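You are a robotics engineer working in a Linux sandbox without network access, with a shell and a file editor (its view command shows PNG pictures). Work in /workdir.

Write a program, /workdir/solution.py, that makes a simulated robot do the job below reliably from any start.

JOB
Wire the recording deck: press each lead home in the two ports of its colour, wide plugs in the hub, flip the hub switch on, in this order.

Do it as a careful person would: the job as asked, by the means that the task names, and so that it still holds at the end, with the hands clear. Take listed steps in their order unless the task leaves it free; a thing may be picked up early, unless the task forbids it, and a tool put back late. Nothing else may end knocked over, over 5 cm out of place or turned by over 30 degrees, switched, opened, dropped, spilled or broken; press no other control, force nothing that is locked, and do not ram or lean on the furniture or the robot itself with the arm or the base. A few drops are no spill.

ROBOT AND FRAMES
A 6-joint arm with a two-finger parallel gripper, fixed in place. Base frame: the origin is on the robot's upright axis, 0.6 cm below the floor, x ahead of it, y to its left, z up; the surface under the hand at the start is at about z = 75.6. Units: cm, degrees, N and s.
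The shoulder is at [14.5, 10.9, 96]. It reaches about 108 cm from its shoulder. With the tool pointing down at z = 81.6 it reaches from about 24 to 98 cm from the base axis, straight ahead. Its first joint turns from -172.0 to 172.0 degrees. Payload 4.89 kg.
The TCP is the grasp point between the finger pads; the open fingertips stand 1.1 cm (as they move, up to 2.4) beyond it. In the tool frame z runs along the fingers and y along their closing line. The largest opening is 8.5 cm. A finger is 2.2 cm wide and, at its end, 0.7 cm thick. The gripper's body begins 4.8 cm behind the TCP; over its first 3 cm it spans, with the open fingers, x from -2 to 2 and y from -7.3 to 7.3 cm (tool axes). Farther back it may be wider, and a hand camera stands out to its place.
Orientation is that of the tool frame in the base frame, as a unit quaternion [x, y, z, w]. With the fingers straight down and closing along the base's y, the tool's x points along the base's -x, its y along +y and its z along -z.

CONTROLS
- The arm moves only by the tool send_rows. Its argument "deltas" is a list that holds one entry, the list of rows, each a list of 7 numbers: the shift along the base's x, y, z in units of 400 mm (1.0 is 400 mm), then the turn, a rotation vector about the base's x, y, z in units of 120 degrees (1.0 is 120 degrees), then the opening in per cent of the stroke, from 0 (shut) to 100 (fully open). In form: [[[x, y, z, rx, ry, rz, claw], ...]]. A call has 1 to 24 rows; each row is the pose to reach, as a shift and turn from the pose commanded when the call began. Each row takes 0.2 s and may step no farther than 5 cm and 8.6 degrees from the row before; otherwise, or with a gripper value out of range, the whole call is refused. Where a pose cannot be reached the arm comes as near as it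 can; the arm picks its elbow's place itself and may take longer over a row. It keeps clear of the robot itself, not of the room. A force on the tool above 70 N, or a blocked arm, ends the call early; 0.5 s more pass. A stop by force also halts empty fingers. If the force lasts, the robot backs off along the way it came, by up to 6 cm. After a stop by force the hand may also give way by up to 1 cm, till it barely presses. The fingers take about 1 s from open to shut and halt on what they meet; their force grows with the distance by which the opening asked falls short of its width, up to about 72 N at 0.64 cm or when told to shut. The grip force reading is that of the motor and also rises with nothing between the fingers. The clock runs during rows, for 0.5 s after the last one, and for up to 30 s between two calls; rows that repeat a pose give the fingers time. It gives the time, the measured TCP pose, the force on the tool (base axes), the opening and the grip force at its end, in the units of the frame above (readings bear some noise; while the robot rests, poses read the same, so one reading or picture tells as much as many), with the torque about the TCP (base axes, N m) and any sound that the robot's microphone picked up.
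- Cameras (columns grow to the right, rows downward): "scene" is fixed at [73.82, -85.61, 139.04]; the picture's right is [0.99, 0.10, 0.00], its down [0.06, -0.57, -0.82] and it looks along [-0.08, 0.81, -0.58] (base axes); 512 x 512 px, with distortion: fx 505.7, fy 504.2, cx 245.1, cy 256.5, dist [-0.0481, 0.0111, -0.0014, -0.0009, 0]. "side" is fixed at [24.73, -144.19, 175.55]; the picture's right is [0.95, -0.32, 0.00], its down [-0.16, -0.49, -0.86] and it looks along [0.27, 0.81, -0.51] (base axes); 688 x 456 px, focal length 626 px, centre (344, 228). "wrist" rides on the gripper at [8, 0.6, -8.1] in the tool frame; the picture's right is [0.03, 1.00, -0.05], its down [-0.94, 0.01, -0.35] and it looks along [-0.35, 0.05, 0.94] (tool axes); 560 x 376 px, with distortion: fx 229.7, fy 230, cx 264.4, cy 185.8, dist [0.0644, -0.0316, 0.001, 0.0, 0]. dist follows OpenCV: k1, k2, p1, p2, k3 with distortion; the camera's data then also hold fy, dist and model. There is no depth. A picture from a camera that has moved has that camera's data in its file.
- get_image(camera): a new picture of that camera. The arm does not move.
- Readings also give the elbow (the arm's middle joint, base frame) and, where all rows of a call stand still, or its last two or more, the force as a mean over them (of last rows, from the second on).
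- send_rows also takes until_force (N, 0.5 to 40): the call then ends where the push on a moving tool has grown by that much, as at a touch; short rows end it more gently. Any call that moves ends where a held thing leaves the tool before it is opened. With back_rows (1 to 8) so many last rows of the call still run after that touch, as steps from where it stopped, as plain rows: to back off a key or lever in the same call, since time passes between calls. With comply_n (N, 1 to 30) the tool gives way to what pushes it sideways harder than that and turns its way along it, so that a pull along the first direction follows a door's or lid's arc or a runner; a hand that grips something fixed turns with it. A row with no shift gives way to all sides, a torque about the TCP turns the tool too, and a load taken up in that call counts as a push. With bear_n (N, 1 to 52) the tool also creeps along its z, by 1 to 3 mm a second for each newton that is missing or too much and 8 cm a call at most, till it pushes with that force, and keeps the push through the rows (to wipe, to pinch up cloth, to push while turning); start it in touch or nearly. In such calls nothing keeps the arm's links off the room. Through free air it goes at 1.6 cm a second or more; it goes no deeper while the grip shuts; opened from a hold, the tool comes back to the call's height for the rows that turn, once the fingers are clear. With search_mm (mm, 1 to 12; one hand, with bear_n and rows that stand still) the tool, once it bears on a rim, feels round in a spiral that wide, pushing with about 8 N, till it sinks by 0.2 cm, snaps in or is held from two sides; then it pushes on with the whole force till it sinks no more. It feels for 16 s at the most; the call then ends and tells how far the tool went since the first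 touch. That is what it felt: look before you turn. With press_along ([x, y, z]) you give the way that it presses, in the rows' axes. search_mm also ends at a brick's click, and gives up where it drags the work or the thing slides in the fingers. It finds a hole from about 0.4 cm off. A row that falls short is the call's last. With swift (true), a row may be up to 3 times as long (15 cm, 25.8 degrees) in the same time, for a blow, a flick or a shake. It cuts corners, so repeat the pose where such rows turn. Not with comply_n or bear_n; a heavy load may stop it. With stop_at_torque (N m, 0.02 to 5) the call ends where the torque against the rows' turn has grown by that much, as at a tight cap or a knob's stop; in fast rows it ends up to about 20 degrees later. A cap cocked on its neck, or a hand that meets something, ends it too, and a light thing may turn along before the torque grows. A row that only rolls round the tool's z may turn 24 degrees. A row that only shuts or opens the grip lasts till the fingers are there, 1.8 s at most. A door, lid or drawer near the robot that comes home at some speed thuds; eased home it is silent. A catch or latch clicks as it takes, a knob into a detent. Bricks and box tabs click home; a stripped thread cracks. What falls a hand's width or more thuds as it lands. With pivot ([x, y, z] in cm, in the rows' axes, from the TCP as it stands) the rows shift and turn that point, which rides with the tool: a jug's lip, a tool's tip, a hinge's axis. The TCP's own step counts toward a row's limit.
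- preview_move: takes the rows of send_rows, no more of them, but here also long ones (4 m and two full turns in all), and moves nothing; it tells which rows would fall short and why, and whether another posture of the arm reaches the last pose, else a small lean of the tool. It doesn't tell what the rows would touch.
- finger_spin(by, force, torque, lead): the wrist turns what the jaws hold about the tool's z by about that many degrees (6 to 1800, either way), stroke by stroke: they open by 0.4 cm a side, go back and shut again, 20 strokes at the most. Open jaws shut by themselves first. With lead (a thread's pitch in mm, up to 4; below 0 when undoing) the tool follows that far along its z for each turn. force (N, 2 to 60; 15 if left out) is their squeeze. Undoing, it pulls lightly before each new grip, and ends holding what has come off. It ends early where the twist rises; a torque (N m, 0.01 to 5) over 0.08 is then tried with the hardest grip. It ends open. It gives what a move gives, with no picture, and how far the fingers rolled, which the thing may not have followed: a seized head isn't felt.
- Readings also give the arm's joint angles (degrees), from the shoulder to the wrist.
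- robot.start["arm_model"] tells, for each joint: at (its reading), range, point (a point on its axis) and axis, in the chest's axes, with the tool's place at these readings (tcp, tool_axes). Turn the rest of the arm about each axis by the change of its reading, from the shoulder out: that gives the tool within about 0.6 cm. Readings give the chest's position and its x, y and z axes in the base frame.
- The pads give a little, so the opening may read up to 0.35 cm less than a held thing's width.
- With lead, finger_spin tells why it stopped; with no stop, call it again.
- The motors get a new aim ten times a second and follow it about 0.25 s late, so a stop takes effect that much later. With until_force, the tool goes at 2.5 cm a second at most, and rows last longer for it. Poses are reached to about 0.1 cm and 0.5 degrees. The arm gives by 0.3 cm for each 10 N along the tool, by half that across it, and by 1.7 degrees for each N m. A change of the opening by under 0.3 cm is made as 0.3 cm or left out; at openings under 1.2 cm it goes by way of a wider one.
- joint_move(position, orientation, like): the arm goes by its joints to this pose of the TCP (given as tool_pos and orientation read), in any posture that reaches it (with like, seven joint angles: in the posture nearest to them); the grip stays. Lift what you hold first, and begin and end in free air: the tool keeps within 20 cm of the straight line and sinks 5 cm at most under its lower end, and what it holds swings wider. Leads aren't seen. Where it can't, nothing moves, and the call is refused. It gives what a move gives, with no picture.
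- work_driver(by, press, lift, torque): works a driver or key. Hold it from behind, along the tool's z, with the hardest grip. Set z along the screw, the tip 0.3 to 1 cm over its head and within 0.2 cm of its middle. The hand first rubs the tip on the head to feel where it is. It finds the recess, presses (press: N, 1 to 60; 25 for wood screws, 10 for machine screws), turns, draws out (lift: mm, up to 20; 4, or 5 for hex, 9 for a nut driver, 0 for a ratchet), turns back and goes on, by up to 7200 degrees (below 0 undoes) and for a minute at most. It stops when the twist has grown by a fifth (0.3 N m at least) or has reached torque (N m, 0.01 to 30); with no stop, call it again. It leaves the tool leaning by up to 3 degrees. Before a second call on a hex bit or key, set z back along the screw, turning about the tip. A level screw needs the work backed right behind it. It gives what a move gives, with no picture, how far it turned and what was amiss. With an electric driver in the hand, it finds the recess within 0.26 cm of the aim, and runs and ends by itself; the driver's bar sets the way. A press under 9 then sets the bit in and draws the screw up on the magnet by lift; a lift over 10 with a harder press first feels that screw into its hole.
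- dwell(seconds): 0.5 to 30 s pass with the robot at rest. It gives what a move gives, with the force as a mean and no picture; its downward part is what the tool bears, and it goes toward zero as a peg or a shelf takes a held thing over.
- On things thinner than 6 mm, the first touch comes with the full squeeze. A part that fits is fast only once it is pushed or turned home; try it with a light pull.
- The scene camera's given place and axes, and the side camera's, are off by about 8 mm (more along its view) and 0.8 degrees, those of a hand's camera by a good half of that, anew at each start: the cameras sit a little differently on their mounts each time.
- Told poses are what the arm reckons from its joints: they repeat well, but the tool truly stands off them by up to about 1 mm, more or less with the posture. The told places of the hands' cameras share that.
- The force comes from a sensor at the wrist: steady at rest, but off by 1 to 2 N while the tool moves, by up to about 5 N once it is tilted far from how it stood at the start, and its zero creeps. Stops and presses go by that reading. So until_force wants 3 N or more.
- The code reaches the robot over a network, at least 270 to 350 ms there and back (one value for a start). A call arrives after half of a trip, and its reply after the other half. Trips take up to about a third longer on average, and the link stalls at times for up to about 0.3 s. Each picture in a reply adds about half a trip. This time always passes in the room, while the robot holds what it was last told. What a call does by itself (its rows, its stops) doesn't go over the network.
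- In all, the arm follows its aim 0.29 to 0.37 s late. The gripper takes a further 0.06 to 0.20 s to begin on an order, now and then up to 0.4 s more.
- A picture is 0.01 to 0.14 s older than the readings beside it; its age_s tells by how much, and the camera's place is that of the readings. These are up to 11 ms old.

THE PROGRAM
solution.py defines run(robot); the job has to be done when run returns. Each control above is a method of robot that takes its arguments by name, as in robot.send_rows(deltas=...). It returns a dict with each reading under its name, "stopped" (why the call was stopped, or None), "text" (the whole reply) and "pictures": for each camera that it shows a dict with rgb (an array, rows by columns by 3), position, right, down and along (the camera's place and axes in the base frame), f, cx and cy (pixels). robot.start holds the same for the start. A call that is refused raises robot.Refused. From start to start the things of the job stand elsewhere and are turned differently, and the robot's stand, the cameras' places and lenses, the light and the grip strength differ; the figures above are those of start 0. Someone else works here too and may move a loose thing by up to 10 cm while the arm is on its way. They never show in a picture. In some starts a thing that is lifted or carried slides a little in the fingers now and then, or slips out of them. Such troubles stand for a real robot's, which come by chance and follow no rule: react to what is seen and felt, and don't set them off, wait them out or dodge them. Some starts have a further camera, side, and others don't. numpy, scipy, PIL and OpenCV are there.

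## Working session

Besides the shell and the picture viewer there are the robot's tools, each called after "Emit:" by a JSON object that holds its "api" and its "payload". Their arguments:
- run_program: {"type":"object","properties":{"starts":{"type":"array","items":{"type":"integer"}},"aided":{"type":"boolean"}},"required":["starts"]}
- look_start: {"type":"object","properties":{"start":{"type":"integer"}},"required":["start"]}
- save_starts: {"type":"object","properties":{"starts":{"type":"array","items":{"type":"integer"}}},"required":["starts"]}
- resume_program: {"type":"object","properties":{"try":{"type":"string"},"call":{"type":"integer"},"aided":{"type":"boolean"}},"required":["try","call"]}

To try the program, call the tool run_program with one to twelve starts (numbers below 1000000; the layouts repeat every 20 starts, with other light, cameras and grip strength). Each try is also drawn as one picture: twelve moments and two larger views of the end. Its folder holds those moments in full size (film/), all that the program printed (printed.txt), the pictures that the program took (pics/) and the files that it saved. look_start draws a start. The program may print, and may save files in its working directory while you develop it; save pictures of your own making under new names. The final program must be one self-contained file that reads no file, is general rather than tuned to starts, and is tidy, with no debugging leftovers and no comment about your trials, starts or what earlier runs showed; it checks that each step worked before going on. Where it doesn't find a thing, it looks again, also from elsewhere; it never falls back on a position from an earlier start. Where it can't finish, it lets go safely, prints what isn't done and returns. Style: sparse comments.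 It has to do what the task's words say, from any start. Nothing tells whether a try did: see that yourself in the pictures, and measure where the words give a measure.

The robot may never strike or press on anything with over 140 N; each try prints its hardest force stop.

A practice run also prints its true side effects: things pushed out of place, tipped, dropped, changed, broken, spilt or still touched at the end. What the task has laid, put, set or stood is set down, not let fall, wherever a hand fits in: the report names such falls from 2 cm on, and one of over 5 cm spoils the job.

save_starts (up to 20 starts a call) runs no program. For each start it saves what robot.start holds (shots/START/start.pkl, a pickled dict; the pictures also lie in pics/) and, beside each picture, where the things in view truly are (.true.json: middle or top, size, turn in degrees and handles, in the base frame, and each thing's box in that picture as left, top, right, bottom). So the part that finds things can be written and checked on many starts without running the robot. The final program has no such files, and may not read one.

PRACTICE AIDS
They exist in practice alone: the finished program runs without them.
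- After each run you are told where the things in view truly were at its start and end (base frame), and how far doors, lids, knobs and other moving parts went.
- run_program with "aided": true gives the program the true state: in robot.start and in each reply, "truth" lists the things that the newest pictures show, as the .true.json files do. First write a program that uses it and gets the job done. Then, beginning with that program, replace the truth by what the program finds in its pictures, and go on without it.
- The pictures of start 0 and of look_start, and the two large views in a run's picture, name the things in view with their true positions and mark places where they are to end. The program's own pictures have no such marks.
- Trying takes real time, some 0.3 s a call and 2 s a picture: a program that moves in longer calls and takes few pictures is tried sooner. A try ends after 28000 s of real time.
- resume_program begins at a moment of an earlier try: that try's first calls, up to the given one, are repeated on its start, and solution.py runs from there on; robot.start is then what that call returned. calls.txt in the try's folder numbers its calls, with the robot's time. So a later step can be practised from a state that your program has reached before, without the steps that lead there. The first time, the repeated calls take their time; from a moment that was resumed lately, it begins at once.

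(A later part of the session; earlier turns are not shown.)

```bash
cd /workdir && ls runs | awk -F_ '$1>=32 && $1<45' | tr '\n' ' '; for r in runs/039* runs/040* runs/041* runs/042*; do echo "## $r"; grep -v 'shift\|seat \|plan\|close\|score' $r/notes.txt | cut -c1-130 | head -42; done
```

```text
032_start3 033_start4 034_start4 035_start17 036_start17 037_start7 038_start14 038_start17 038_start30 038_start31 038_start4 038_start7 039_start17 040_start17 041_start4 042_start4 043_start4 044_start4 ## runs/039_start17
  adjust [ 0.14  0.01 -0.01] [1 4 4 6 4 4 4 4 2] 0 0.017 0.01
  adjust [ 0.25 -0.12  0.41] [ 4  6  8 14 10  8  8 10  4] 0 0.024 0.03
  adjust [ 0.25 -0.12  0.42] [ 4  6  8 16 10  6  8 10  4] 0 0.024 0.03
  adjust [ 0.2  -0.33  0.55] [ 4  6  8 15 10  6  7  2  4  3  7  5] 21 0.068 0.57
frame [79.34 20.14 75.86] 11.1 [ 7.35  0.2  -7.09] b-27.21 o-20.46 w-14.47 w-8.46 o-5.06 b-1.66 r1.65 y5.07 g8.46 g14.62 y20.97 r2
round 0 call 45 t 826 seated 0 latched 0 slid 0.0
  -> move yellow [-22.5  22. ]
   pinch 0.2 [-19.3   7.4] [-19.25   7.83   0.  ] 54 144
   landed [ 0.03 -0.01  0.27] ['stopped in row 6: the force on the tool changed by as much a']
   shut 0.24 83.8 
   snagged [-16.9   10.69  12.34] [ 4.24 -2.28 -2.79] ['stopped in row 7: the force on the tool changed by as much a']
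round 1 call 71 t 883 seated 0 latched 0 slid 0.0
  -> move yellow [-22.5  22.5]
   pinch 0.6 [-18.9   6.7] [-20.97   9.15   0.  ] 23 113
   landed [ 0.02 -0.07  0.25] ['stopped in row 6: the force on the tool changed by as much a']
   shut 0.2 83.4 
   snagged [-18.13  11.81  13.39] [ 4.01 -1.93 -2.99] ['stopped in row 7: the force on the tool changed by as much a']
round 2 call 97 t 938 seated 0 latched 0 slid 0.0
  -> move yellow [-24.5  22. ]
   pinch 0.9 [-20.3   6.8] [-16.89   6.39   0.  ] 84 -6
   landed [ 0.02 -0.01  0.24] ['stopped in row 6: the force on the tool changed by as much a']
   shut 0.04 84.1 
   eased 0.28 13.0 
   snagged [-15.85   8.5    9.18] [ 3.63 -1.74 -1.69] ['stopped in row 4: the force on the tool changed by as much a']
round 3 call 124 t 991 seated 0 latched 0 slid 0.0
  -> move yellow [-25.  25.]
   pinch 1.2 [-20.2   6.6] [-19.75   6.95   0.  ] 63 -27
   landed [ 0.01 -0.03  0.23] ['stopped in row 6: the force on the tool changed by as much a']
   shut 0.0 82.8 
   eased 0.28 9.0 
   snagged [-18.02   9.72  11.3 ] [ 4.08 -1.53 -2.49] ['stopped in row 6: the force on the tool changed by as much a']
round 4 call 151 t 1044 seated 0 latched 0 slid 0.0
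  -> move green [-25.  15.]
   pinch 1.0 [-19.7  12.7] [-19.03  10.55   0.  ] 28 118
   landed [ 0.04 -0.08  0.34] ['stopped in row 6: the force on the tool changed by as much a']
   shut 0.2 83.3 
   snagged [-13.92   9.92  16.82] [ 2.86 -0.48 -3.9 ] ['stopped in row 9: the force on the tool changed by as much a']
round 5 call 177 t 1102 seated 0 latched 0 slid 0.0
  -> tug green
   pinch -0.1 [-7.6  9. ] [-7.6   8.77  0.  ] -90 0
   landed [ 0.01 -0.04  0.19] ['stopped in row 6: the force on the tool changed by as much a']
   shut 0.04 84.1 
## runs/040_start17
frame [79.43 20.16 76.08] 10.7 [ 7.2   0.3  -7.37] b-27.19 o-20.49 w-14.49 w-8.49 o-5.09 b-1.71 r1.70 y5.10 g8.50 g14.50 y20.99 r2
  -> narrow yellow to 21.0
   grasp cost 0.00 firm True body True gap 2.34 [-0.45  0.    0.22] skew 0 lean 8 z 0.45 true [-0.09  0.03  0.08] -180 tilt 90
   landed [ 0.03 -0.01 -0.01] 
   shut 1.28 83.8 
   carried [-0.56 -0.22 -0.57] 1.32 
Traceback (most recent call last):
  File "solution.py", line 1907, in run
    try: _run(robot)
         ~~~~^^^^^^^
  File "solution.py", line 1925, in _run
    register(job); experiment(job)
                   ~~~~~~~~~~^^^^^
  File "solution.py", line 1972, in experiment
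    job.read_leads(job.overview()); job.step()
                                    ~~~~~~~~^^
  File "solution.py", line 1682, in step
    done = self.advance(lead, any(touch(lead, other) > 0.5 for other in leads if other is not lead))
  File "solution.py", line 1669, in advance
    if self.wire(plug, port, grasp):
       ~~~~~~~~~^^^^^^^^^^^^^^^^^^^
  File "solution.py", line 1599, in wire
    self.push(home, port.kind.tip)
    ~~~~~~~~~^^^^^^^^^^^^^^^^^^^^^
  File "solution.py", line 1967, in push2
    if trial(*rows) > 7: break
       ~~~~~^^^^^^^
  File "solution.py", line 1964, in trial
    if arm.latched > latched: raise LookupError
                              ^^^^^^^^^^^^^^^^^
LookupError

## runs/041_start4
frame [73.34 31.55 76.97] 14.3 [ 8.43  0.49 -8.75] b-27.21 o-20.50 w-14.49 w-8.49 o-5.10 b-1.70 r1.70 y5.10 g8.50 g14.49 y20.98 r2
  -> wide white to -8.5
   grasp cost 0.00 firm True body True gap 2.74 [-0.45 -0.    0.22] skew -0 lean 8 z 0.45 true [-0.02 -0.02 -0.01] 0 tilt 90
   landed [ 0.04  0.01 -0.03] 
   shut 1.73 28.6 
   carried [ 0.85  0.85 -0.08] 1.73 
Traceback (most recent call last):
  File "solution.py", line 1907, in run
    try: _run(robot)
         ~~~~^^^^^^^
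  File "solution.py", line 1925, in _run
    register(job); experiment(job)
                   ~~~~~~~~~~^^^^^
  File "solution.py", line 1974, in experiment
    job.read_leads(job.overview()); job.step()
                                    ~~~~~~~~^^
  File "solution.py", line 1682, in step
    done = self.advance(lead, any(touch(lead, other) > 0.5 for other in leads if other is not lead))
  File "solution.py", line 1669, in advance
    if self.wire(plug, port, grasp):
       ~~~~~~~~~^^^^^^^^^^^^^^^^^^^
  File "solution.py", line 1599, in wire
    self.push(home, port.kind.tip)
    ~~~~~~~~~^^^^^^^^^^^^^^^^^^^^^
  File "solution.py", line 1968, in push2
    raise LookupError
LookupError

## runs/042_start4
frame [73.34 31.55 76.97] 14.3 [ 8.43  0.49 -8.75] b-27.21 o-20.50 w-14.49 w-8.49 o-5.10 b-1.70 r1.70 y5.10 g8.50 g14.49 y20.98 r2
  -> wide white to -8.5
   grasp cost 0.00 firm True body True gap 2.74 [-0.45  0.    0.22] skew -0 lean 8 z 0.45 true [-0.04 -0.03 -0.01] 0 tilt 90
   landed [ 0.06  0.   -0.  ] 
   shut 1.67 28.9 
   carried [ 0.88  0.87 -0.36] 1.73 
Traceback (most recent call last):
  File "solution.py", line 1907, in run
    try: _run(robot)
         ~~~~^^^^^^^
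  File "solution.py", line 1925, in _run
    register(job); experiment(job)
                   ~~~~~~~~~~^^^^^
  File "solution.py", line 1978, in experiment
    job.read_leads(job.overview()); job.step()
                                    ~~~~~~~~^^
  File "solution.py", line 1682, in step
    done = self.advance(lead, any(touch(lead, other) > 0.5 for other in leads if other is not lead))
  File "solution.py", line 1669, in advance
    if self.wire(plug, port, grasp):
       ~~~~~~~~~^^^^^^^^^^^^^^^^^^^
  File "solution.py", line 1599, in wire
    self.push(home, port.kind.tip)
    ~~~~~~~~~^^^^^^^^^^^^^^^^^^^^^
  File "solution.py", line 1973, in push2
    raise LookupError
LookupError
```

```bash
cd /workdir && wc -l src/*.py && cat src/g_job.py
```

```text
   104 src/a_geom.py
    51 src/b_deck.py
    94 src/c_arm.py
   212 src/d_ports.py
    95 src/dev.py
   349 src/e_plugs.py
   299 src/f_grasp.py
    94 src/f_plan.py
   643 src/g_job.py
    47 src/x1.py
    39 src/x10.py
     9 src/x11.py
    27 src/x12.py
    29 src/x13.py
    36 src/x14.py
    40 src/x15.py
    17 src/x16.py
    59 src/x17.py
    22 src/x2.py
    34 src/x3.py
    29 src/x4.py
    22 src/x5.py
     6 src/x6.py
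    35 src/x7.py
    26 src/x8.py
    44 src/x9.py
  2462 total


CARRY_Z = 4.4
CARRY_X = -8.0
CLEAR_Z = 6.0
TRAVEL_Z = 10.5
HANGING_Z = 32.0
TURNING_Y = 19.0
PROBE_FORCE, PRESS_FORCE = 8.0, 26.0
WALL_ROLL = 5.0
PLUG_SAG = 0.04
SLIDER_TOP = 7.0
ROUNDS = 60
MISREADINGS = (LookupError, ValueError, cv2.error)
# Stations for looking: the camera's place and the tool's lean.
OVERVIEW = [(-17, y, 22, -21) if k % 2 else (-14, y, 21, 0) for k, y in enumerate(np.linspace(-28, 24, 7))]
WIDE_SEARCH = [(-23, y, 24, -21) for y in (24, 8, -9, -26, -38)] + [(-10, y, 22, 0) for y in (-36, -19, -2, 15)]
LAYING_X = -4.5
# For laying a loop down: the share of the way back, and the height of the fingertips.
LAYING_PATH = [(0, HANGING_Z - SHUT_REACH), (0, 22), (0.14, 20.5), (0.37, 18), (0.65, 14), (0.88, 7), (0.96, 4)]
# Thrusts at a port, from where it begins to resist: the start, the aim and the place of rest.
THRUSTS = [(-0.1, 1.6, 1.05), (-2.3, 1.4, 1.2), (-1.2, 1.6, 1.25), (-2.3, 2.0, 1.2), (-0.2, 2.3, 1.5)]
SLID_TIDY, SLID_MOST = 2.2, 4.5
# Pushed off its middle, the deck turns by about this many degrees for each cm that it gives way.
DECK_TURN = 1.0
NEAREST_WRIST, HAND_LENGTH = 32.0, 26.6
GLANCES = ((0, 0, 0), (0, -8, -6), (-6, 6, -3), (6, 0, 4))


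def mask_fixtures(view, deck):
    """Leaves in the view's free area only what may show loose leads."""
    mask = np.zeros(view.clear.shape, np.uint8)
    solids = [lattice((0.05, 7), (y, y + 4), (0, 7)).reshape(-1, 3) for y in range(-32, 32, 4)]
    solids += [seat(port)(part) for port in deck.seated for part in plug_parts(port.kind, 0.15)[:2]]
    for corners in solids:
        if ((corners - view.pose.p) @ view.pose.R[:, 2]).min() > 1:
            paint(view, corners, mask)
    view.free = view.clear * (1 - mask)
    return view


def best_fit(plug, views, spread, changes):
    """The best of several fits that begin at these changes of the plug's pose."""
    fits = [fit_plug(plug._replace(pose=plug.pose * change), views, plug.pose, spread) for change in changes]
    fits = [fit._replace(score=fit.score * coverage(fit, views, body_points(fit.kind)) ** 0.5) for fit in fits]
    return max(fits, key=lambda fit: fit.score - 0.15 * np.linalg.norm(fit.pose.p - plug.pose.p))


class Hand:
    """The moves that the job is made of."""

    def __init__(self, arm, deck):
        self.arm, self.deck = arm, deck

    def route(self, goal, **options):
        """Goes to the goal, by way of the deck's middle where the hand would sweep the wall."""
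        here = self.arm.pose
        turn = heading(goal) - heading(here)
        if abs(turn) < 150 and all(self.deck.fits(pose, 2, WALL_Y + 0.5) for pose in between(here, goal, 2, 8)):
            return self.arm.move(goal, **options)
        first, last = (pose.shifted(y=min(TURNING_Y - pose.p[1], 0)) for pose in (here, goal))
        halfway = Pose((first.p + last.p) / 2, attitude(heading(here) + turn / 2))
        return self.arm.move(first, halfway, last, goal, **options)

    def rise(self):
        """Takes the empty hand up, opening on the way, and sheds cords that cling in or round the fingers."""
        arm, here = self.arm, self.arm.pose
        if not self.deck.fits(here, arm.gap, WALL_Y - 0.5):
            here = Pose(here.p, rot("x", WALL_ROLL) @ here.R)
        for gap in (None, 3, 6) if here.p[2] < TRAVEL_Z - 1 else ():
            if gap:
                arm.move(here.shifted(z=0.5), step=0.5, rest=4, gap=gap, until_force=6)
            clear = here.shifted(z=max(CLEAR_Z - here.p[2], 0))
            if not (arm.move(clear, step=1, rest=0, until_force=8)
                    or arm.move(here.shifted(z=TRAVEL_Z - here.p[2]), step=1, rest=0, until_force=8,
                                gap=max(arm.gap, 4.5 * self.deck.fits(clear, 4.5, WALL_Y + 0.5)))):
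                if np.linalg.norm(arm.force[:2]) > 2.5:
                    note('   hooked', arm.force) #DEV
                    arm.move(arm.pose.shifted(z=12), step=1, gap=1.3, until_force=12)
                break
            note('   rise stopped', self.arm.force, extra(self.arm.reply)) #DEV

    def look_from(self, stations):
        self.rise()
        if abs(stations[0][1] - self.arm.pose.p[1]) > abs(stations[-1][1] - self.arm.pose.p[1]):
            stations = stations[::-1]
        views = []
        for *place, lean in stations:
            self.route(Pose(place, attitude(0, lean)) * Pose(-self.arm.mount.p), step=4.9, rest=2, gap=STROKE)
            views.append(self.arm.look())
        return views

    def descend(self, tool, gap, leeway, landing=None, to_touch=False):
        """Brings the open fingers down round something; False if they land too high."""
        arm = self.arm
        if landing:
            if not self.descend(landing, 0, 0.3):
                return False
            stopped = arm.move(tool.shifted(z=landing.p[2] - tool.p[2]), step=0.3, until_force=6)
            arm.move(gap=gap, rest=4)
        else:
            self.route(tool.shifted(z=5.5), gap=gap, rest=0 if arm.gap < gap + 3.5 else 3)
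            stopped = arm.move(tool.shifted(z=1.2), step=0.5, rest=0, until_force=6)
        if not (stopped or arm.move(tool, step=0.25, until_force=5)) and to_touch:
            arm.move(tool.shifted(z=-0.35), step=0.1, until_force=3)
        note('   landed', arm.pose.p - tool.p, extra(arm.reply)) #DEV
        return arm.pose.p[2] - tool.p[2] < leeway

    def shut(self):
        """Shuts the fingers, and eases them if they squeeze a cord flat; True if they hold something."""
        arm = self.arm
        arm.move(gap=0, rest=3)
        note('   shut', arm.reply['opening'], arm.reply['gripper_force'], extra(arm.reply)) #DEV
        if arm.reply["opening"] < 0.1:
            arm.move(gap=CORD_GAP, rest=10)
            note('   eased', arm.reply['opening'], arm.reply['gripper_force'], extra(arm.reply)) #DEV
        if not arm.holding:
            self.release()
        return arm.holding

    def carry(self, goal):
        """Takes what is held to the goal, low over the deck; False if it snags or slips out."""
        here = self.arm.pose
        lifted = here.shifted(x=min(CARRY_X + 2 - here.p[0], 0), z=max(goal.p[2] - here.p[2], 0))
        stopped = (self.arm.move(lifted, step=0.5, rest=0, until_force=9)
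                   or self.route(goal, step=2, rest=2, until_force=9))
        note('   carried', self.arm.force, self.arm.reply['opening'], extra(self.arm.reply)) #DEV
        return not stopped

    def release(self):
        self.arm.move(gap=max(self.arm.reply["opening"] + 0.7, 1.3), rest=3)

    def lower(self, height):
        """Sets what is held down on the deck right below and lets go."""
        here = self.arm.pose
        self.arm.move(here.shifted(z=height - here.p[2]), step=0.4, until_force=5)
        self.release()

    def let_go(self):
        if self.arm.holding:
            self.lower(SHUT_REACH + 0.2)
        self.rise()

    def lay_loop(self, lead, place, goal):
        """Lifts a lead by the bend held at this place and lays it at the goal, plugs first.

        A crossed lead is turned round; its bend is then let go tilted, so that the cord isn't wrung."""
        arm, gripped = self.arm, self.arm.pose
        top = gripped.shifted(*(lead.ends.mean(0) - place.p)[:2] / 2, HANGING_Z - gripped.p[2])
        top.p[1] = min(top.p[1], max(gripped.p[1], TURNING_Y))
        if arm.move(top, step=2, rest=0, until_force=7) and np.linalg.norm(arm.force) > 3:
            note('   snagged', arm.pose.p, arm.force, extra(arm.reply)) #DEV
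            arm.move(gripped.shifted(z=2), step=1)
            self.lower(gripped.p[2] + 0.2)
            return
        turned = self.deck.crossed(lead, place)
        note('   up', arm.reply['opening'], arm.force, 'flip', turned, extra(arm.reply)) #DEV
        hold = hand_at((0, 0), 0, heading(place.inv() * gripped) + 180 * turned, 0)
        while goal[1] > 0 and not self.deck.fits(Pose(goal) * hold, PINCH_GAP):
            goal = goal - (0, 0.5, 0)
        room = (np.linalg.norm(arm.frame(goal)[:2]) - NEAREST_WRIST) / HAND_LENGTH
        tilt = rot("y", -turned * np.degrees(np.arcsin(np.clip(room, 0, 0.85))))
        path = [Pose((LAYING_X + share * (goal[0] - LAYING_X), goal[1], z), tilt) * hold for share, z in LAYING_PATH]
        arm.move(top, step=1.5, rest=0)
        self.route(Pose(path[0].p - (4, 0, 0), hold.R), step=2.2, rest=0)
        arm.move(path[0], step=0.8, turn=5, rest=4)
        arm.move(*path[1:], step=1.3, rest=0)
        note('   laid', arm.pose.p - path[-1].p, arm.reply['opening'], arm.reply['joint angles'][3], extra(arm.reply)) #DEV
        if turned:
            self.release()
            arm.move(arm.pose * Pose((0, 0, -4)), Pose(goal + (0, 0, TRAVEL_Z + 2), hold.R), step=1, rest=0)
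        else:
            arm.move(Pose(goal + (0, 0, 1.2)) * hold, step=1.3, rest=0)
            self.lower(SHUT_REACH + 0.2)

    def approach(self, port, hold, search):
        """Brings the held plug before its port; returns the tool's pose for the plug at home, or None."""
        arm, roll = self.arm, 0
        if not self.deck.admits(port, hold, 0.4):
            return None
        for _ in range(3):
            home = seat(port) * Pose((0, 0, PLUG_SAG), rot("x", roll)) * hold.inv()
            before = home.shifted(x=-port.kind.tip - 0.4)
            above = before.shifted(x=-0.3, z=max(arm.pose.p[2] - before.p[2], 0))
            if not arm.move(above, before, step=0.5, until_force=5):
                break
            note('   blocked', arm.pose.p - before.p, arm.force, extra(arm.reply)) #DEV
            roll = by_wall(port) * min(roll + 2 + 8 * abs(before.p[1] - arm.pose.p[1]), 7)
        else:
            return None
        if search:
            arm.move(rest=3, bear_n=9, search_mm=6, press_along=arm.frame.R[:, 0].tolist())
            arm.aim = arm.measured()
            note('   search', arm.pose.p - home.p, arm.force, arm.reply['opening'], extra(arm.reply, 100)) #DEV
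            home = home.shifted(0, *(arm.pose.p - home.p)[1:])
        return home

    def push(self, port, home):
        """Feels the tip in until the port resists, then thrusts until the plug snaps home or is blocked.

        Where the light deck gives way instead of the port, a short run-up lets its inertia hold it."""
        arm, latched, thrusts, tip = self.arm, self.arm.latched, list(THRUSTS), port.kind.tip
        depth, limit, given = max(arm.pose.p[0] - home.p[0] + 0.1, 0.15 - tip), 0.9, 0
        mouth = Pose((0, port.y, 0))
        while thrusts and depth < limit and arm.latched <= latched:
            stopped = arm.move(home.shifted(x=depth), step=0.2, rest=2)
            (reached, aside, _), force = arm.pose.p - home.p, -arm.force[0]
            note(f'      {depth:.2f}', arm.pose.p - home.p, arm.force, arm.reply['opening'], extra(arm.reply)) #DEV
            on_rim = force > PROBE_FORCE and reached < max(0.22 - tip, -0.85)
            if stopped or on_rim or force > PRESS_FORCE or arm.latched > latched:
                break
            if force > 4 and reached > -0.58:
                onset = max(reached - force / 30, -0.72)
                gave = max(onset + 0.6 - given, 0)
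                turn = rot("z", -DECK_TURN * gave * np.clip(port.y / 8, -1, 1))
                home, given = mouth * Pose((0, aside, 0), turn) * mouth.inv() * home, given + gave
                start, aim, depth = onset + np.array(thrusts.pop(0))
                arm.move(home.shifted(x=start), step=0.7, rest=2)
                arm.send([home.shifted(x=x) for x in (aim, depth, depth)])
                note(f'      jab {start:.2f}', arm.pose.p - home.p, arm.force, extra(arm.reply)) #DEV
                limit = min(depth + 1.5, SLID_MOST - self.deck.slid(port.y))
            else:
                depth += 0.3

    def draw_back(self):
        """Draws the deck back to its first place, with the open hand astride the hub."""
        arm, deck = self.arm, self.deck
        y = np.clip(10 * (deck.slid(27) / max(deck.slid(0), 0.1) - 1), -8.5, 8.5)
        astride = Pose((HUB_DEPTH / 2, y, 4.9), rot("y", -4) @ attitude(-90))
        note('  -> draw back', round(y, 1), np.array([deck.slid(k) for k in (-27, 0, 27)])) #DEV
        arm.move(astride.shifted(z=8), gap=STROKE, rest=0)
        if not arm.move(astride.shifted(z=3), astride, step=0.5, until_force=6):
            arm.move(astride.shifted(x=-deck.slid(y) - (STROKE - HUB_DEPTH) / 2 - 0.6), step=0.4, until_force=30)
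            note('   drawn', arm.pose.p - astride.p, arm.force, extra(arm.reply)) #DEV
            arm.move(arm.pose.shifted(x=0.9), rest=0)
        arm.move(arm.pose.shifted(z=8), step=2, rest=0)
        deck.frame = arm.frame = arm.frame * Pose((arm.pose.p[0] - astride.p[0], 0, 0))

    def resists(self):
        """Pulls lightly at the held plug; if it is fast, the hand returns."""
        arm, here = self.arm, self.arm.pose
        arm.move(here)
        stopped = arm.move(here.shifted(x=-1.8), step=0.25, rest=2, until_force=7)
        note('   pulled', arm.pose.p - here.p, arm.force, extra(arm.reply)) #DEV
        fast = arm.holding and (stopped or arm.force[0] > 3.5)
        if fast:
            arm.move(here, step=0.25)
        return fast

    def leave(self, port, latched):
        """Lets go of the plug if it has snapped home since this count, or holds; True if so."""
        arm = self.arm
        if arm.latched <= latched and not self.resists():
            return False
        arm.move(arm.pose)
        self.release()
        self.deck.seated.add(port)
        if arm.latched > latched:
            self.deck.snapped.add(port)
        return True

    def press_again(self, port, depth):
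        """Takes a new grip of a plug that stands this deep in its port; it ends at home or on the deck."""
        latched, gap = self.arm.latched, 2 * port.kind.half_width + 0.8
        home, rolled = (seat(port) * Pose(R=rot("x", roll * by_wall(port))) * hand_at((-0.45, 0), -0.45, 0, 8)
                        for roll in (1, WALL_ROLL))
        if self.descend(rolled.shifted(x=depth), gap, 0.3):
            self.arm.move(home.shifted(x=depth), gap=gap - 0.4, until_force=5)
            if self.shut():
                if depth < -0.35 or not self.resists() or port not in self.deck.snapped:
                    self.push(port, home)
                if not self.leave(port, latched):
                    self.carry(Pose((CARRY_X, min(port.y, 25), home.p[2]), home.R))
                    self.lower(SHUT_REACH + 0.2)


class Job(Hand):
    """Looks the deck over, does one step, and so on, until every plug is seen in its port."""
< truncated lines 307-367 >
...return plan_grasp(seen_as or plug, port, others, [*close, *self.views], self.deck, self.tried)

    def options(self, lead):
        """The lead's loose plugs, each with a cost, its port and its grasp, the best first."""
        ports = sorted((port for port in self.deck.vacant if port.colour == lead.colour), key=lambda p: p.y)
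        options, crossing = [], 0.9 if self.deck.crossed(lead) else 4
        for plug in sorted(lead.plugs, key=lambda plug: plug.pose.p[1]):
            port = next(port for port in ports if port.kind == plug.kind)
            ports.remove(port)
            grasp = self.grasp_for(plug, port)
            cost = grasp.cost + 0.01 * abs(plug.pose.p[1] - port.y) + 0.5 * self.setbacks[port]
            if not grasp.firm:
                cost += 0.5 * free_spots(plug.colour, plug.pose.p, self.leads, self.tops, self.deck)[1][0]
            for mate in (other for other in lead.plugs if other is not plug):
                before, after = plug.pose.p[1] - mate.pose.p[1], port.y - mate.pose.p[1]
                cost += grasp.firm * (3 * ramp(abs(after), 3.5, 1.5) + (before * after < 0) * crossing
                                      + 0.08 * max(abs(after) - 18, 0))
            note(f'   {plug.kind.name}', plug.pose.p, f'{plug.pose.yaw:.0f} score {plug.score:.2f} grasp {grasp.cost:.1f} cost {cost:.1f}') #DEV
            if grasp.cost < 6:
                options.append((cost, plug, port, grasp))
        return sorted(options, key=lambda option: option[0])

    def pick(self, plug, port, grasp):
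        """Looks again from close by and grips the plug; returns it with the grasp used, or None."""
        arm = self.arm
        self.route(grasp.tool.shifted(z=TRAVEL_Z - grasp.tool.p[2]), gap=4.5, rest=0)
        arm.move(grasp.tool.shifted(z=5.5), step=2, rest=2)
        close = mask_fixtures(read_colours(arm.look()), self.deck)
        again = best_fit(plug, [close], (0.4, 0.4, 0.03, 1, 1, 12), [Pose()])
        note('   close', (plug.pose.inv() * again.pose).p, round(again.pose.yaw - plug.pose.yaw), round(again.score, 2)) #DEV
        if again.score < 0.2:
            return None
        grasp = self.grasp_for(plug, port, [close], again)
        if not grasp.tool:
            return None
        show_grasp(self, again, grasp, close) #DEV
        leeway = 0.45 if grasp.on_body else 0.25
        if self.descend(grasp.tool, grasp.gap + 0.05, leeway, grasp.landing, not grasp.on_body) and self.shut():
            return again, grasp
        return None

    def lay_aside(self, plug, gripped):
        """Lays the plug down in a free place, pointing at the ports as far as the wrist allows."""
        hold = plug.pose.inv() * gripped
        level = plug.pose.p[2] - on_ground(plug.pose.p)[2]
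        spots = free_spots(plug.colour, plug.pose.p, self.leads, self.tops, self.deck)[0]
        for spot, share in product(spots, (1, 0.7, 0.4, 0)):
            turn = -share * plug.pose.yaw
            tool = Pose((*spot[:2], level), rot("z", turn) @ plug.pose.R) * hold
            if abs(heading(gripped) + turn) < 175 and self.deck.fits(tool, 2.4):
                note('   aside', spot[:2], share) #DEV
                self.carry(tool.shifted(z=CARRY_Z - 1))
                break
        self.lower(gripped.p[2] + 0.05)

    def held(self, plug, hold):
        """The plug's pose in the tool frame, corrected if a new picture shows that it has slid."""
        view = read_colours(self.arm.look())
        plug = plug._replace(pose=self.arm.pose * hold)
        kept = best_fit(plug, [view], (0.08, 0.05, 0.03, 1, 1.5, 2), [Pose()])
        slid = best_fit(plug, [view], (0.3, 0.05, 0.05, 1, 1.5 if plug.colour == "white" else 3, 2),
                        [Pose((x, 0, 0)) for x in (0, -0.6, 0.6)])
        fit = slid if slid.score > max(kept.score + 0.05, 0.4) else kept
        show_held(self, kept, hold, slid, view) #DEV
        return centred(fit.pose, self.arm.pose)

    def wire(self, plug, port, grasp):
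        """One go at a plug: it ends in its port or on the deck. True if that was the plan."""
        arm = self.arm
        picked = self.pick(plug, port, grasp)
        if not picked:
            return False
        (plug, grasp), gripped = picked, arm.pose
        askew = abs(arm.reply["opening"] - 2 * plug.kind.half_width) > min(0.06 + 0.015 * self.setbacks[port], 0.15)
        if grasp.landing:
            way = -(plug.kind.tip + 2.8) * direction(plug.pose.yaw)
            arm.move(gripped.shifted(*way, 0.2), step=0.4, rest=0, until_force=6)
        if askew or not grasp.firm:
            self.lay_aside(plug, gripped)
            return not grasp.firm
        hold = centred(plug.pose, gripped)
        waiting = Pose((CARRY_X, min(port.y, 25), CARRY_Z)) * hold.inv()
        if not self.carry(waiting) or arm.reply["opening"] < 0.8:
            self.lower(gripped.p[2])
            return False
        for search in (False, True):
            hold, latched = self.held(plug, hold), arm.latched
            if home := self.approach(port, hold, search):
                if arm.latched <= latched:
                    self.push(port, home)
                deck_gave = arm.pose.p[0] > home.p[0] + 1
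                if self.leave(port, latched):
                    return True
            arm.move(arm.pose.shifted(x=-1), waiting, step=1, rest=2)
            if not arm.holding or (home and deck_gave):
                break
        self.lay_aside(plug, gripped)
        return False

    def pinch(self, lead, wish):
        """Grips the cord near where the wish costs least; returns that place, or None."""
        x, y, _ = lead.cord[wish(lead.cord).argmin()]
        close = read_colours(self.look_from([(min(x, -11), min(y, 24), 19, -18)])[0])
        cost, place, tool, gap = plan_pinch(lead, wish, close, self.deck, self.tried)
        note(f'   pinch {cost:.1f}', np.array([x, y]), *((place.p, round(place.yaw), round(heading(tool))) if tool else ())) #DEV
        if not tool:
            return None
        show_pinch(tool, close, gap) #DEV
        self.tried.append(tool)
        return place if self.descend(tool, gap, 0.5, to_touch=True) and self.shut() else None

    def relocate(self, lead, middle, leeway):
        """Moves a whole lead, by the bend of its loop, to about this y."""
        reach = distance_to(lead.ends, lead.cord)
        bend = reach[reach < LOOP_LENGTH + 3].max()
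        goal = loop_place(lead.colour, middle, leeway, self.tops)
        note(f'  -> move {lead.colour}', goal[:2]) #DEV
        self.shifts[lead.colour] += 1
        self.fumbles[lead.colour] = 0
        self.laid.add(lead.colour)
        place = self.pinch(lead, lambda points: 0.5 * abs(distance_to(lead.ends, points) - bend))
        if place:
            splay = 1.5 * max(bend - distance_to(lead.ends, place.p) - 1.5, 0)
            goal[1] = np.clip(goal[1], BERTHS[0] + splay / 2, BERTHS[-1] - splay)
            self.lay_loop(lead, place, goal)
        return bool(place)

    def tug(self, lead):
        """Draws an end that can't be made out or reached into the open, by its cord."""
        note(f'  -> tug {lead.colour}') #DEV
        self.laid.discard(lead.colour)
        place = self.pinch(lead, lambda points: 0.2 * abs(distance_to(lead.ends, points) - 6))
        if place:
            gripped = self.arm.pose
            end = lead.ends[distance_to(place.p[None], lead.ends).argmin()]
            for spot in free_spots(lead.colour, end, self.leads, self.tops, self.deck)[0]:
                tool = gripped.shifted(*(spot - end)[:2])
                if self.deck.fits(tool, PINCH_GAP):
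                    self.carry(tool.shifted(z=CARRY_Z))
                    break
            self.lower(gripped.p[2] + 0.05)
        return bool(place)

    def advance(self, lead, piled):
        """Does the next step toward wiring this lead; True if it went as planned."""
        options, span = self.options(lead), self.deck.span(lead.colour)
        if not self.deck.begun(lead.colour) and self.shifts[lead.colour] < 4 + self.setbacks[lead.colour] / 2:
            easy, hidden = sum(grasp.cost < 1 for *_, grasp in options) == 2, len(lead.plugs) < 2
            if hidden and lead.colour in self.laid:
                return self.tug(lead)
            awkward = hidden or self.deck.crossed(lead) or self.fumbles[lead.colour] > 1
            if remote(lead.lane, span) > 0.75 or awkward or (piled and not easy and self.deck.open(span)):
                near_end = span[abs(span - lead.lane.mean()).argmin()]
                return self.relocate(lead, span.mean() if self.deck.open(span) else near_end, 8)
        if not options:
            return self.tug(lead)
        _, plug, port, grasp = options[0]
        note(f'  -> {plug.kind.name} {plug.colour} to {port.y:.1f}') #DEV
        if self.wire(plug, port, grasp):
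            return True
        self.setbacks[port] += 1
        self.fumbles[port.colour] += 1
        self.tried.append(grasp.tool)
        return False

    def step(self):
        leads = self.leads
        levels = np.array([self.levels[lead.colour] for lead in leads])
        efforts = np.array([1 + 0.5 * self.shifts[lead.colour] + (lead.cord[:, 1].max() > 28) for lead in leads])
        lead, berth = plan_work(leads, levels, efforts, self.deck)
        if berth is None:
            done = self.advance(lead, any(touch(lead, other) > 0.5 for other in leads if other is not lead))
        else:
            done = self.relocate(lead, berth, 2.5)
        if done:
            self.levels[lead.colour] = max(self.levels.values(), default=0) + 1
        else:
            note('   FAILED') #DEV
            self.setbacks[lead.colour] += 1

    def work(self):
        """Looks the deck over and does one step; True once there is nothing left to wire."""
        views = self.overview()
        note(f'round {len(_D.get("frames", ()))} call {ncalls()} t {self.arm.reply["time"]:.0f} seated {len(self.deck.seated)} latched {self.arm.latched} slid {self.deck.slid(-27):.1f} {self.deck.slid(27):.1f}') #DEV
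        keep_state(self) #DEV
        if self.deck.most_slid > SLID_TIDY + 0.1 * self.shifts["deck"]:
            self.shifts["deck"] += 1
            self.draw_back()
            return False
        if not self.check_seats(views):
            return False
        in_sight = self.read_leads(views)
        show_round(self, views, self.plugs) #DEV
        if not self.deck.vacant:
            return True
        if not in_sight:
            self.read_leads(views + [read_colours(view) for view in self.look_from(WIDE_SEARCH)])
        if not self.leads:
            raise LookupError("no loose lead is in sight")
        self.step()
        return False

    def wire_all(self):
        mishaps = 0
        for _ in range(ROUNDS):
            if _ > DEV_ROUNDS: return False #DEV
            try:
                if self.work():
                    return True
            except (*MISREADINGS, self.arm.robot.Refused):
                note(_tb.format_exc()) #DEV
                mishaps += 1
                if mishaps > 3:
                    raise
                self.let_go()
        return False

    def find_slider(self):
        """The middle of the red slider on top of the hub, or None."""
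        cells = lattice(np.arange(1, 6.5, CELL), np.arange(-HUB_HALF, HUB_HALF, CELL), SLIDER_TOP - 0.2)
        views = []
        for stations in ([(-2, y, 23, -10) for y in (0, -12)], [(-6, y, 26, 0) for y in (-6, 6)]):
            views += [read_colours(view) for view in self.look_from(stations)]
            blobs, count = ndimage.label(hull(views, cells, lambda v: v.member["red"]) > 0.5)
            sizes = np.bincount(blobs.ravel())[1:]
            if count and sizes.max() > 50:
                note('  slider', cells[blobs == sizes.argmax() + 1].mean(0), sizes) #DEV
                return cells[blobs == sizes.argmax() + 1].mean(0)
        return None

    def switch_on(self):
        arm = self.arm
        first = slider = self.find_slider()
        for force in (12, 25, 40):
            if slider is None:
                break
            beside = Pose((slider[0], slider[1] + 2.2, SLIDER_TOP - 1.2 + SHUT_REACH), attitude())
            arm.move(beside.shifted(z=4), gap=0, rest=5)
            arm.move(beside, step=0.5, until_force=5)
            arm.move(beside.shifted(y=first[1] - slider[1] - 5.5), step=0.2, until_force=force)
            note('  pushed', arm.pose.p - beside.p, arm.force, extra(arm.reply)) #DEV
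            arm.move(arm.pose.shifted(y=0.6))
            slider = self.find_slider()
            if slider is not None and first[1] - slider[1] > 2:
                return True
        return False


def read_ports(arm):
    """Surveys the deck from close by; its ports, or None unless all twelve are made out."""
    places, views = survey(arm)
    if len(places) != PORT_COUNT:
        return None
    middle = Pose((0, places[3:9, 1].mean(), 0))
    arm.frame = arm.frame * middle
    views = [read_colours(arm.place(view)) for view in views]
    arm.cast = colour_cast(views)
    places = middle.inv()(places)
    outer = abs(places[:, 1]) > HUB_HALF
    if outer.sum() != len(LEADS):
        return None
    ports = [Port(colour, LEADS[colour][end], y) for end, group in enumerate((places[~outer], places[outer]))
             for colour, y in zip(label_colours(views, group), group[:, 1])]
    return sorted(ports, key=lambda port: port.y) if len(ports) == PORT_COUNT else None


def sight_deck(arm, glance):
    """A rough frame for the deck, as seen from high above."""
    arm.move(arm.frame.inv() * arm.home * Pose(glance), rest=2, gap=STROKE)
    return find_deck([arm.picture("scene"), arm.picture("wrist")])


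def locate(arm):
    """Sets the arm's frame on the deck and returns the deck, looking from elsewhere if need be."""
    for glance in GLANCES:
        arm.frame, arm.mount_fix = sight_deck(arm, glance), Pose()
        if ports := read_ports(arm):
            return Deck(arm.frame, ports)
    return None


def run(robot):
    arm = Arm(robot)
    deck = locate(arm)
    if not deck:
        print("Not done: the ports could not be made out; no lead is wired and the hub is off.")
        return
    job, switched = Job(arm, deck), False
    register(job) #DEV
    try:
        switched = job.wire_all() and job.switch_on()
        if switched and arm.latched < PORT_COUNT:
            job.wire_all()
    except (*MISREADINGS, robot.Refused) as trouble:
        print("Stopped:", trouble)
        note(_tb.format_exc()) #DEV
    job.let_go()
    for port in deck.vacant:
        print(f"Not done: a {port.kind.name} {port.colour} plug is not in its port.")
    if arm.latched < len(deck.seated):
        print("Not done: a plug has not snapped home.")
    if deck.slid(0) > 5:
        print("Not done: the deck has slid out of its place.")
    if not switched:
        print("Not done: the hub is not switched on.")
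```

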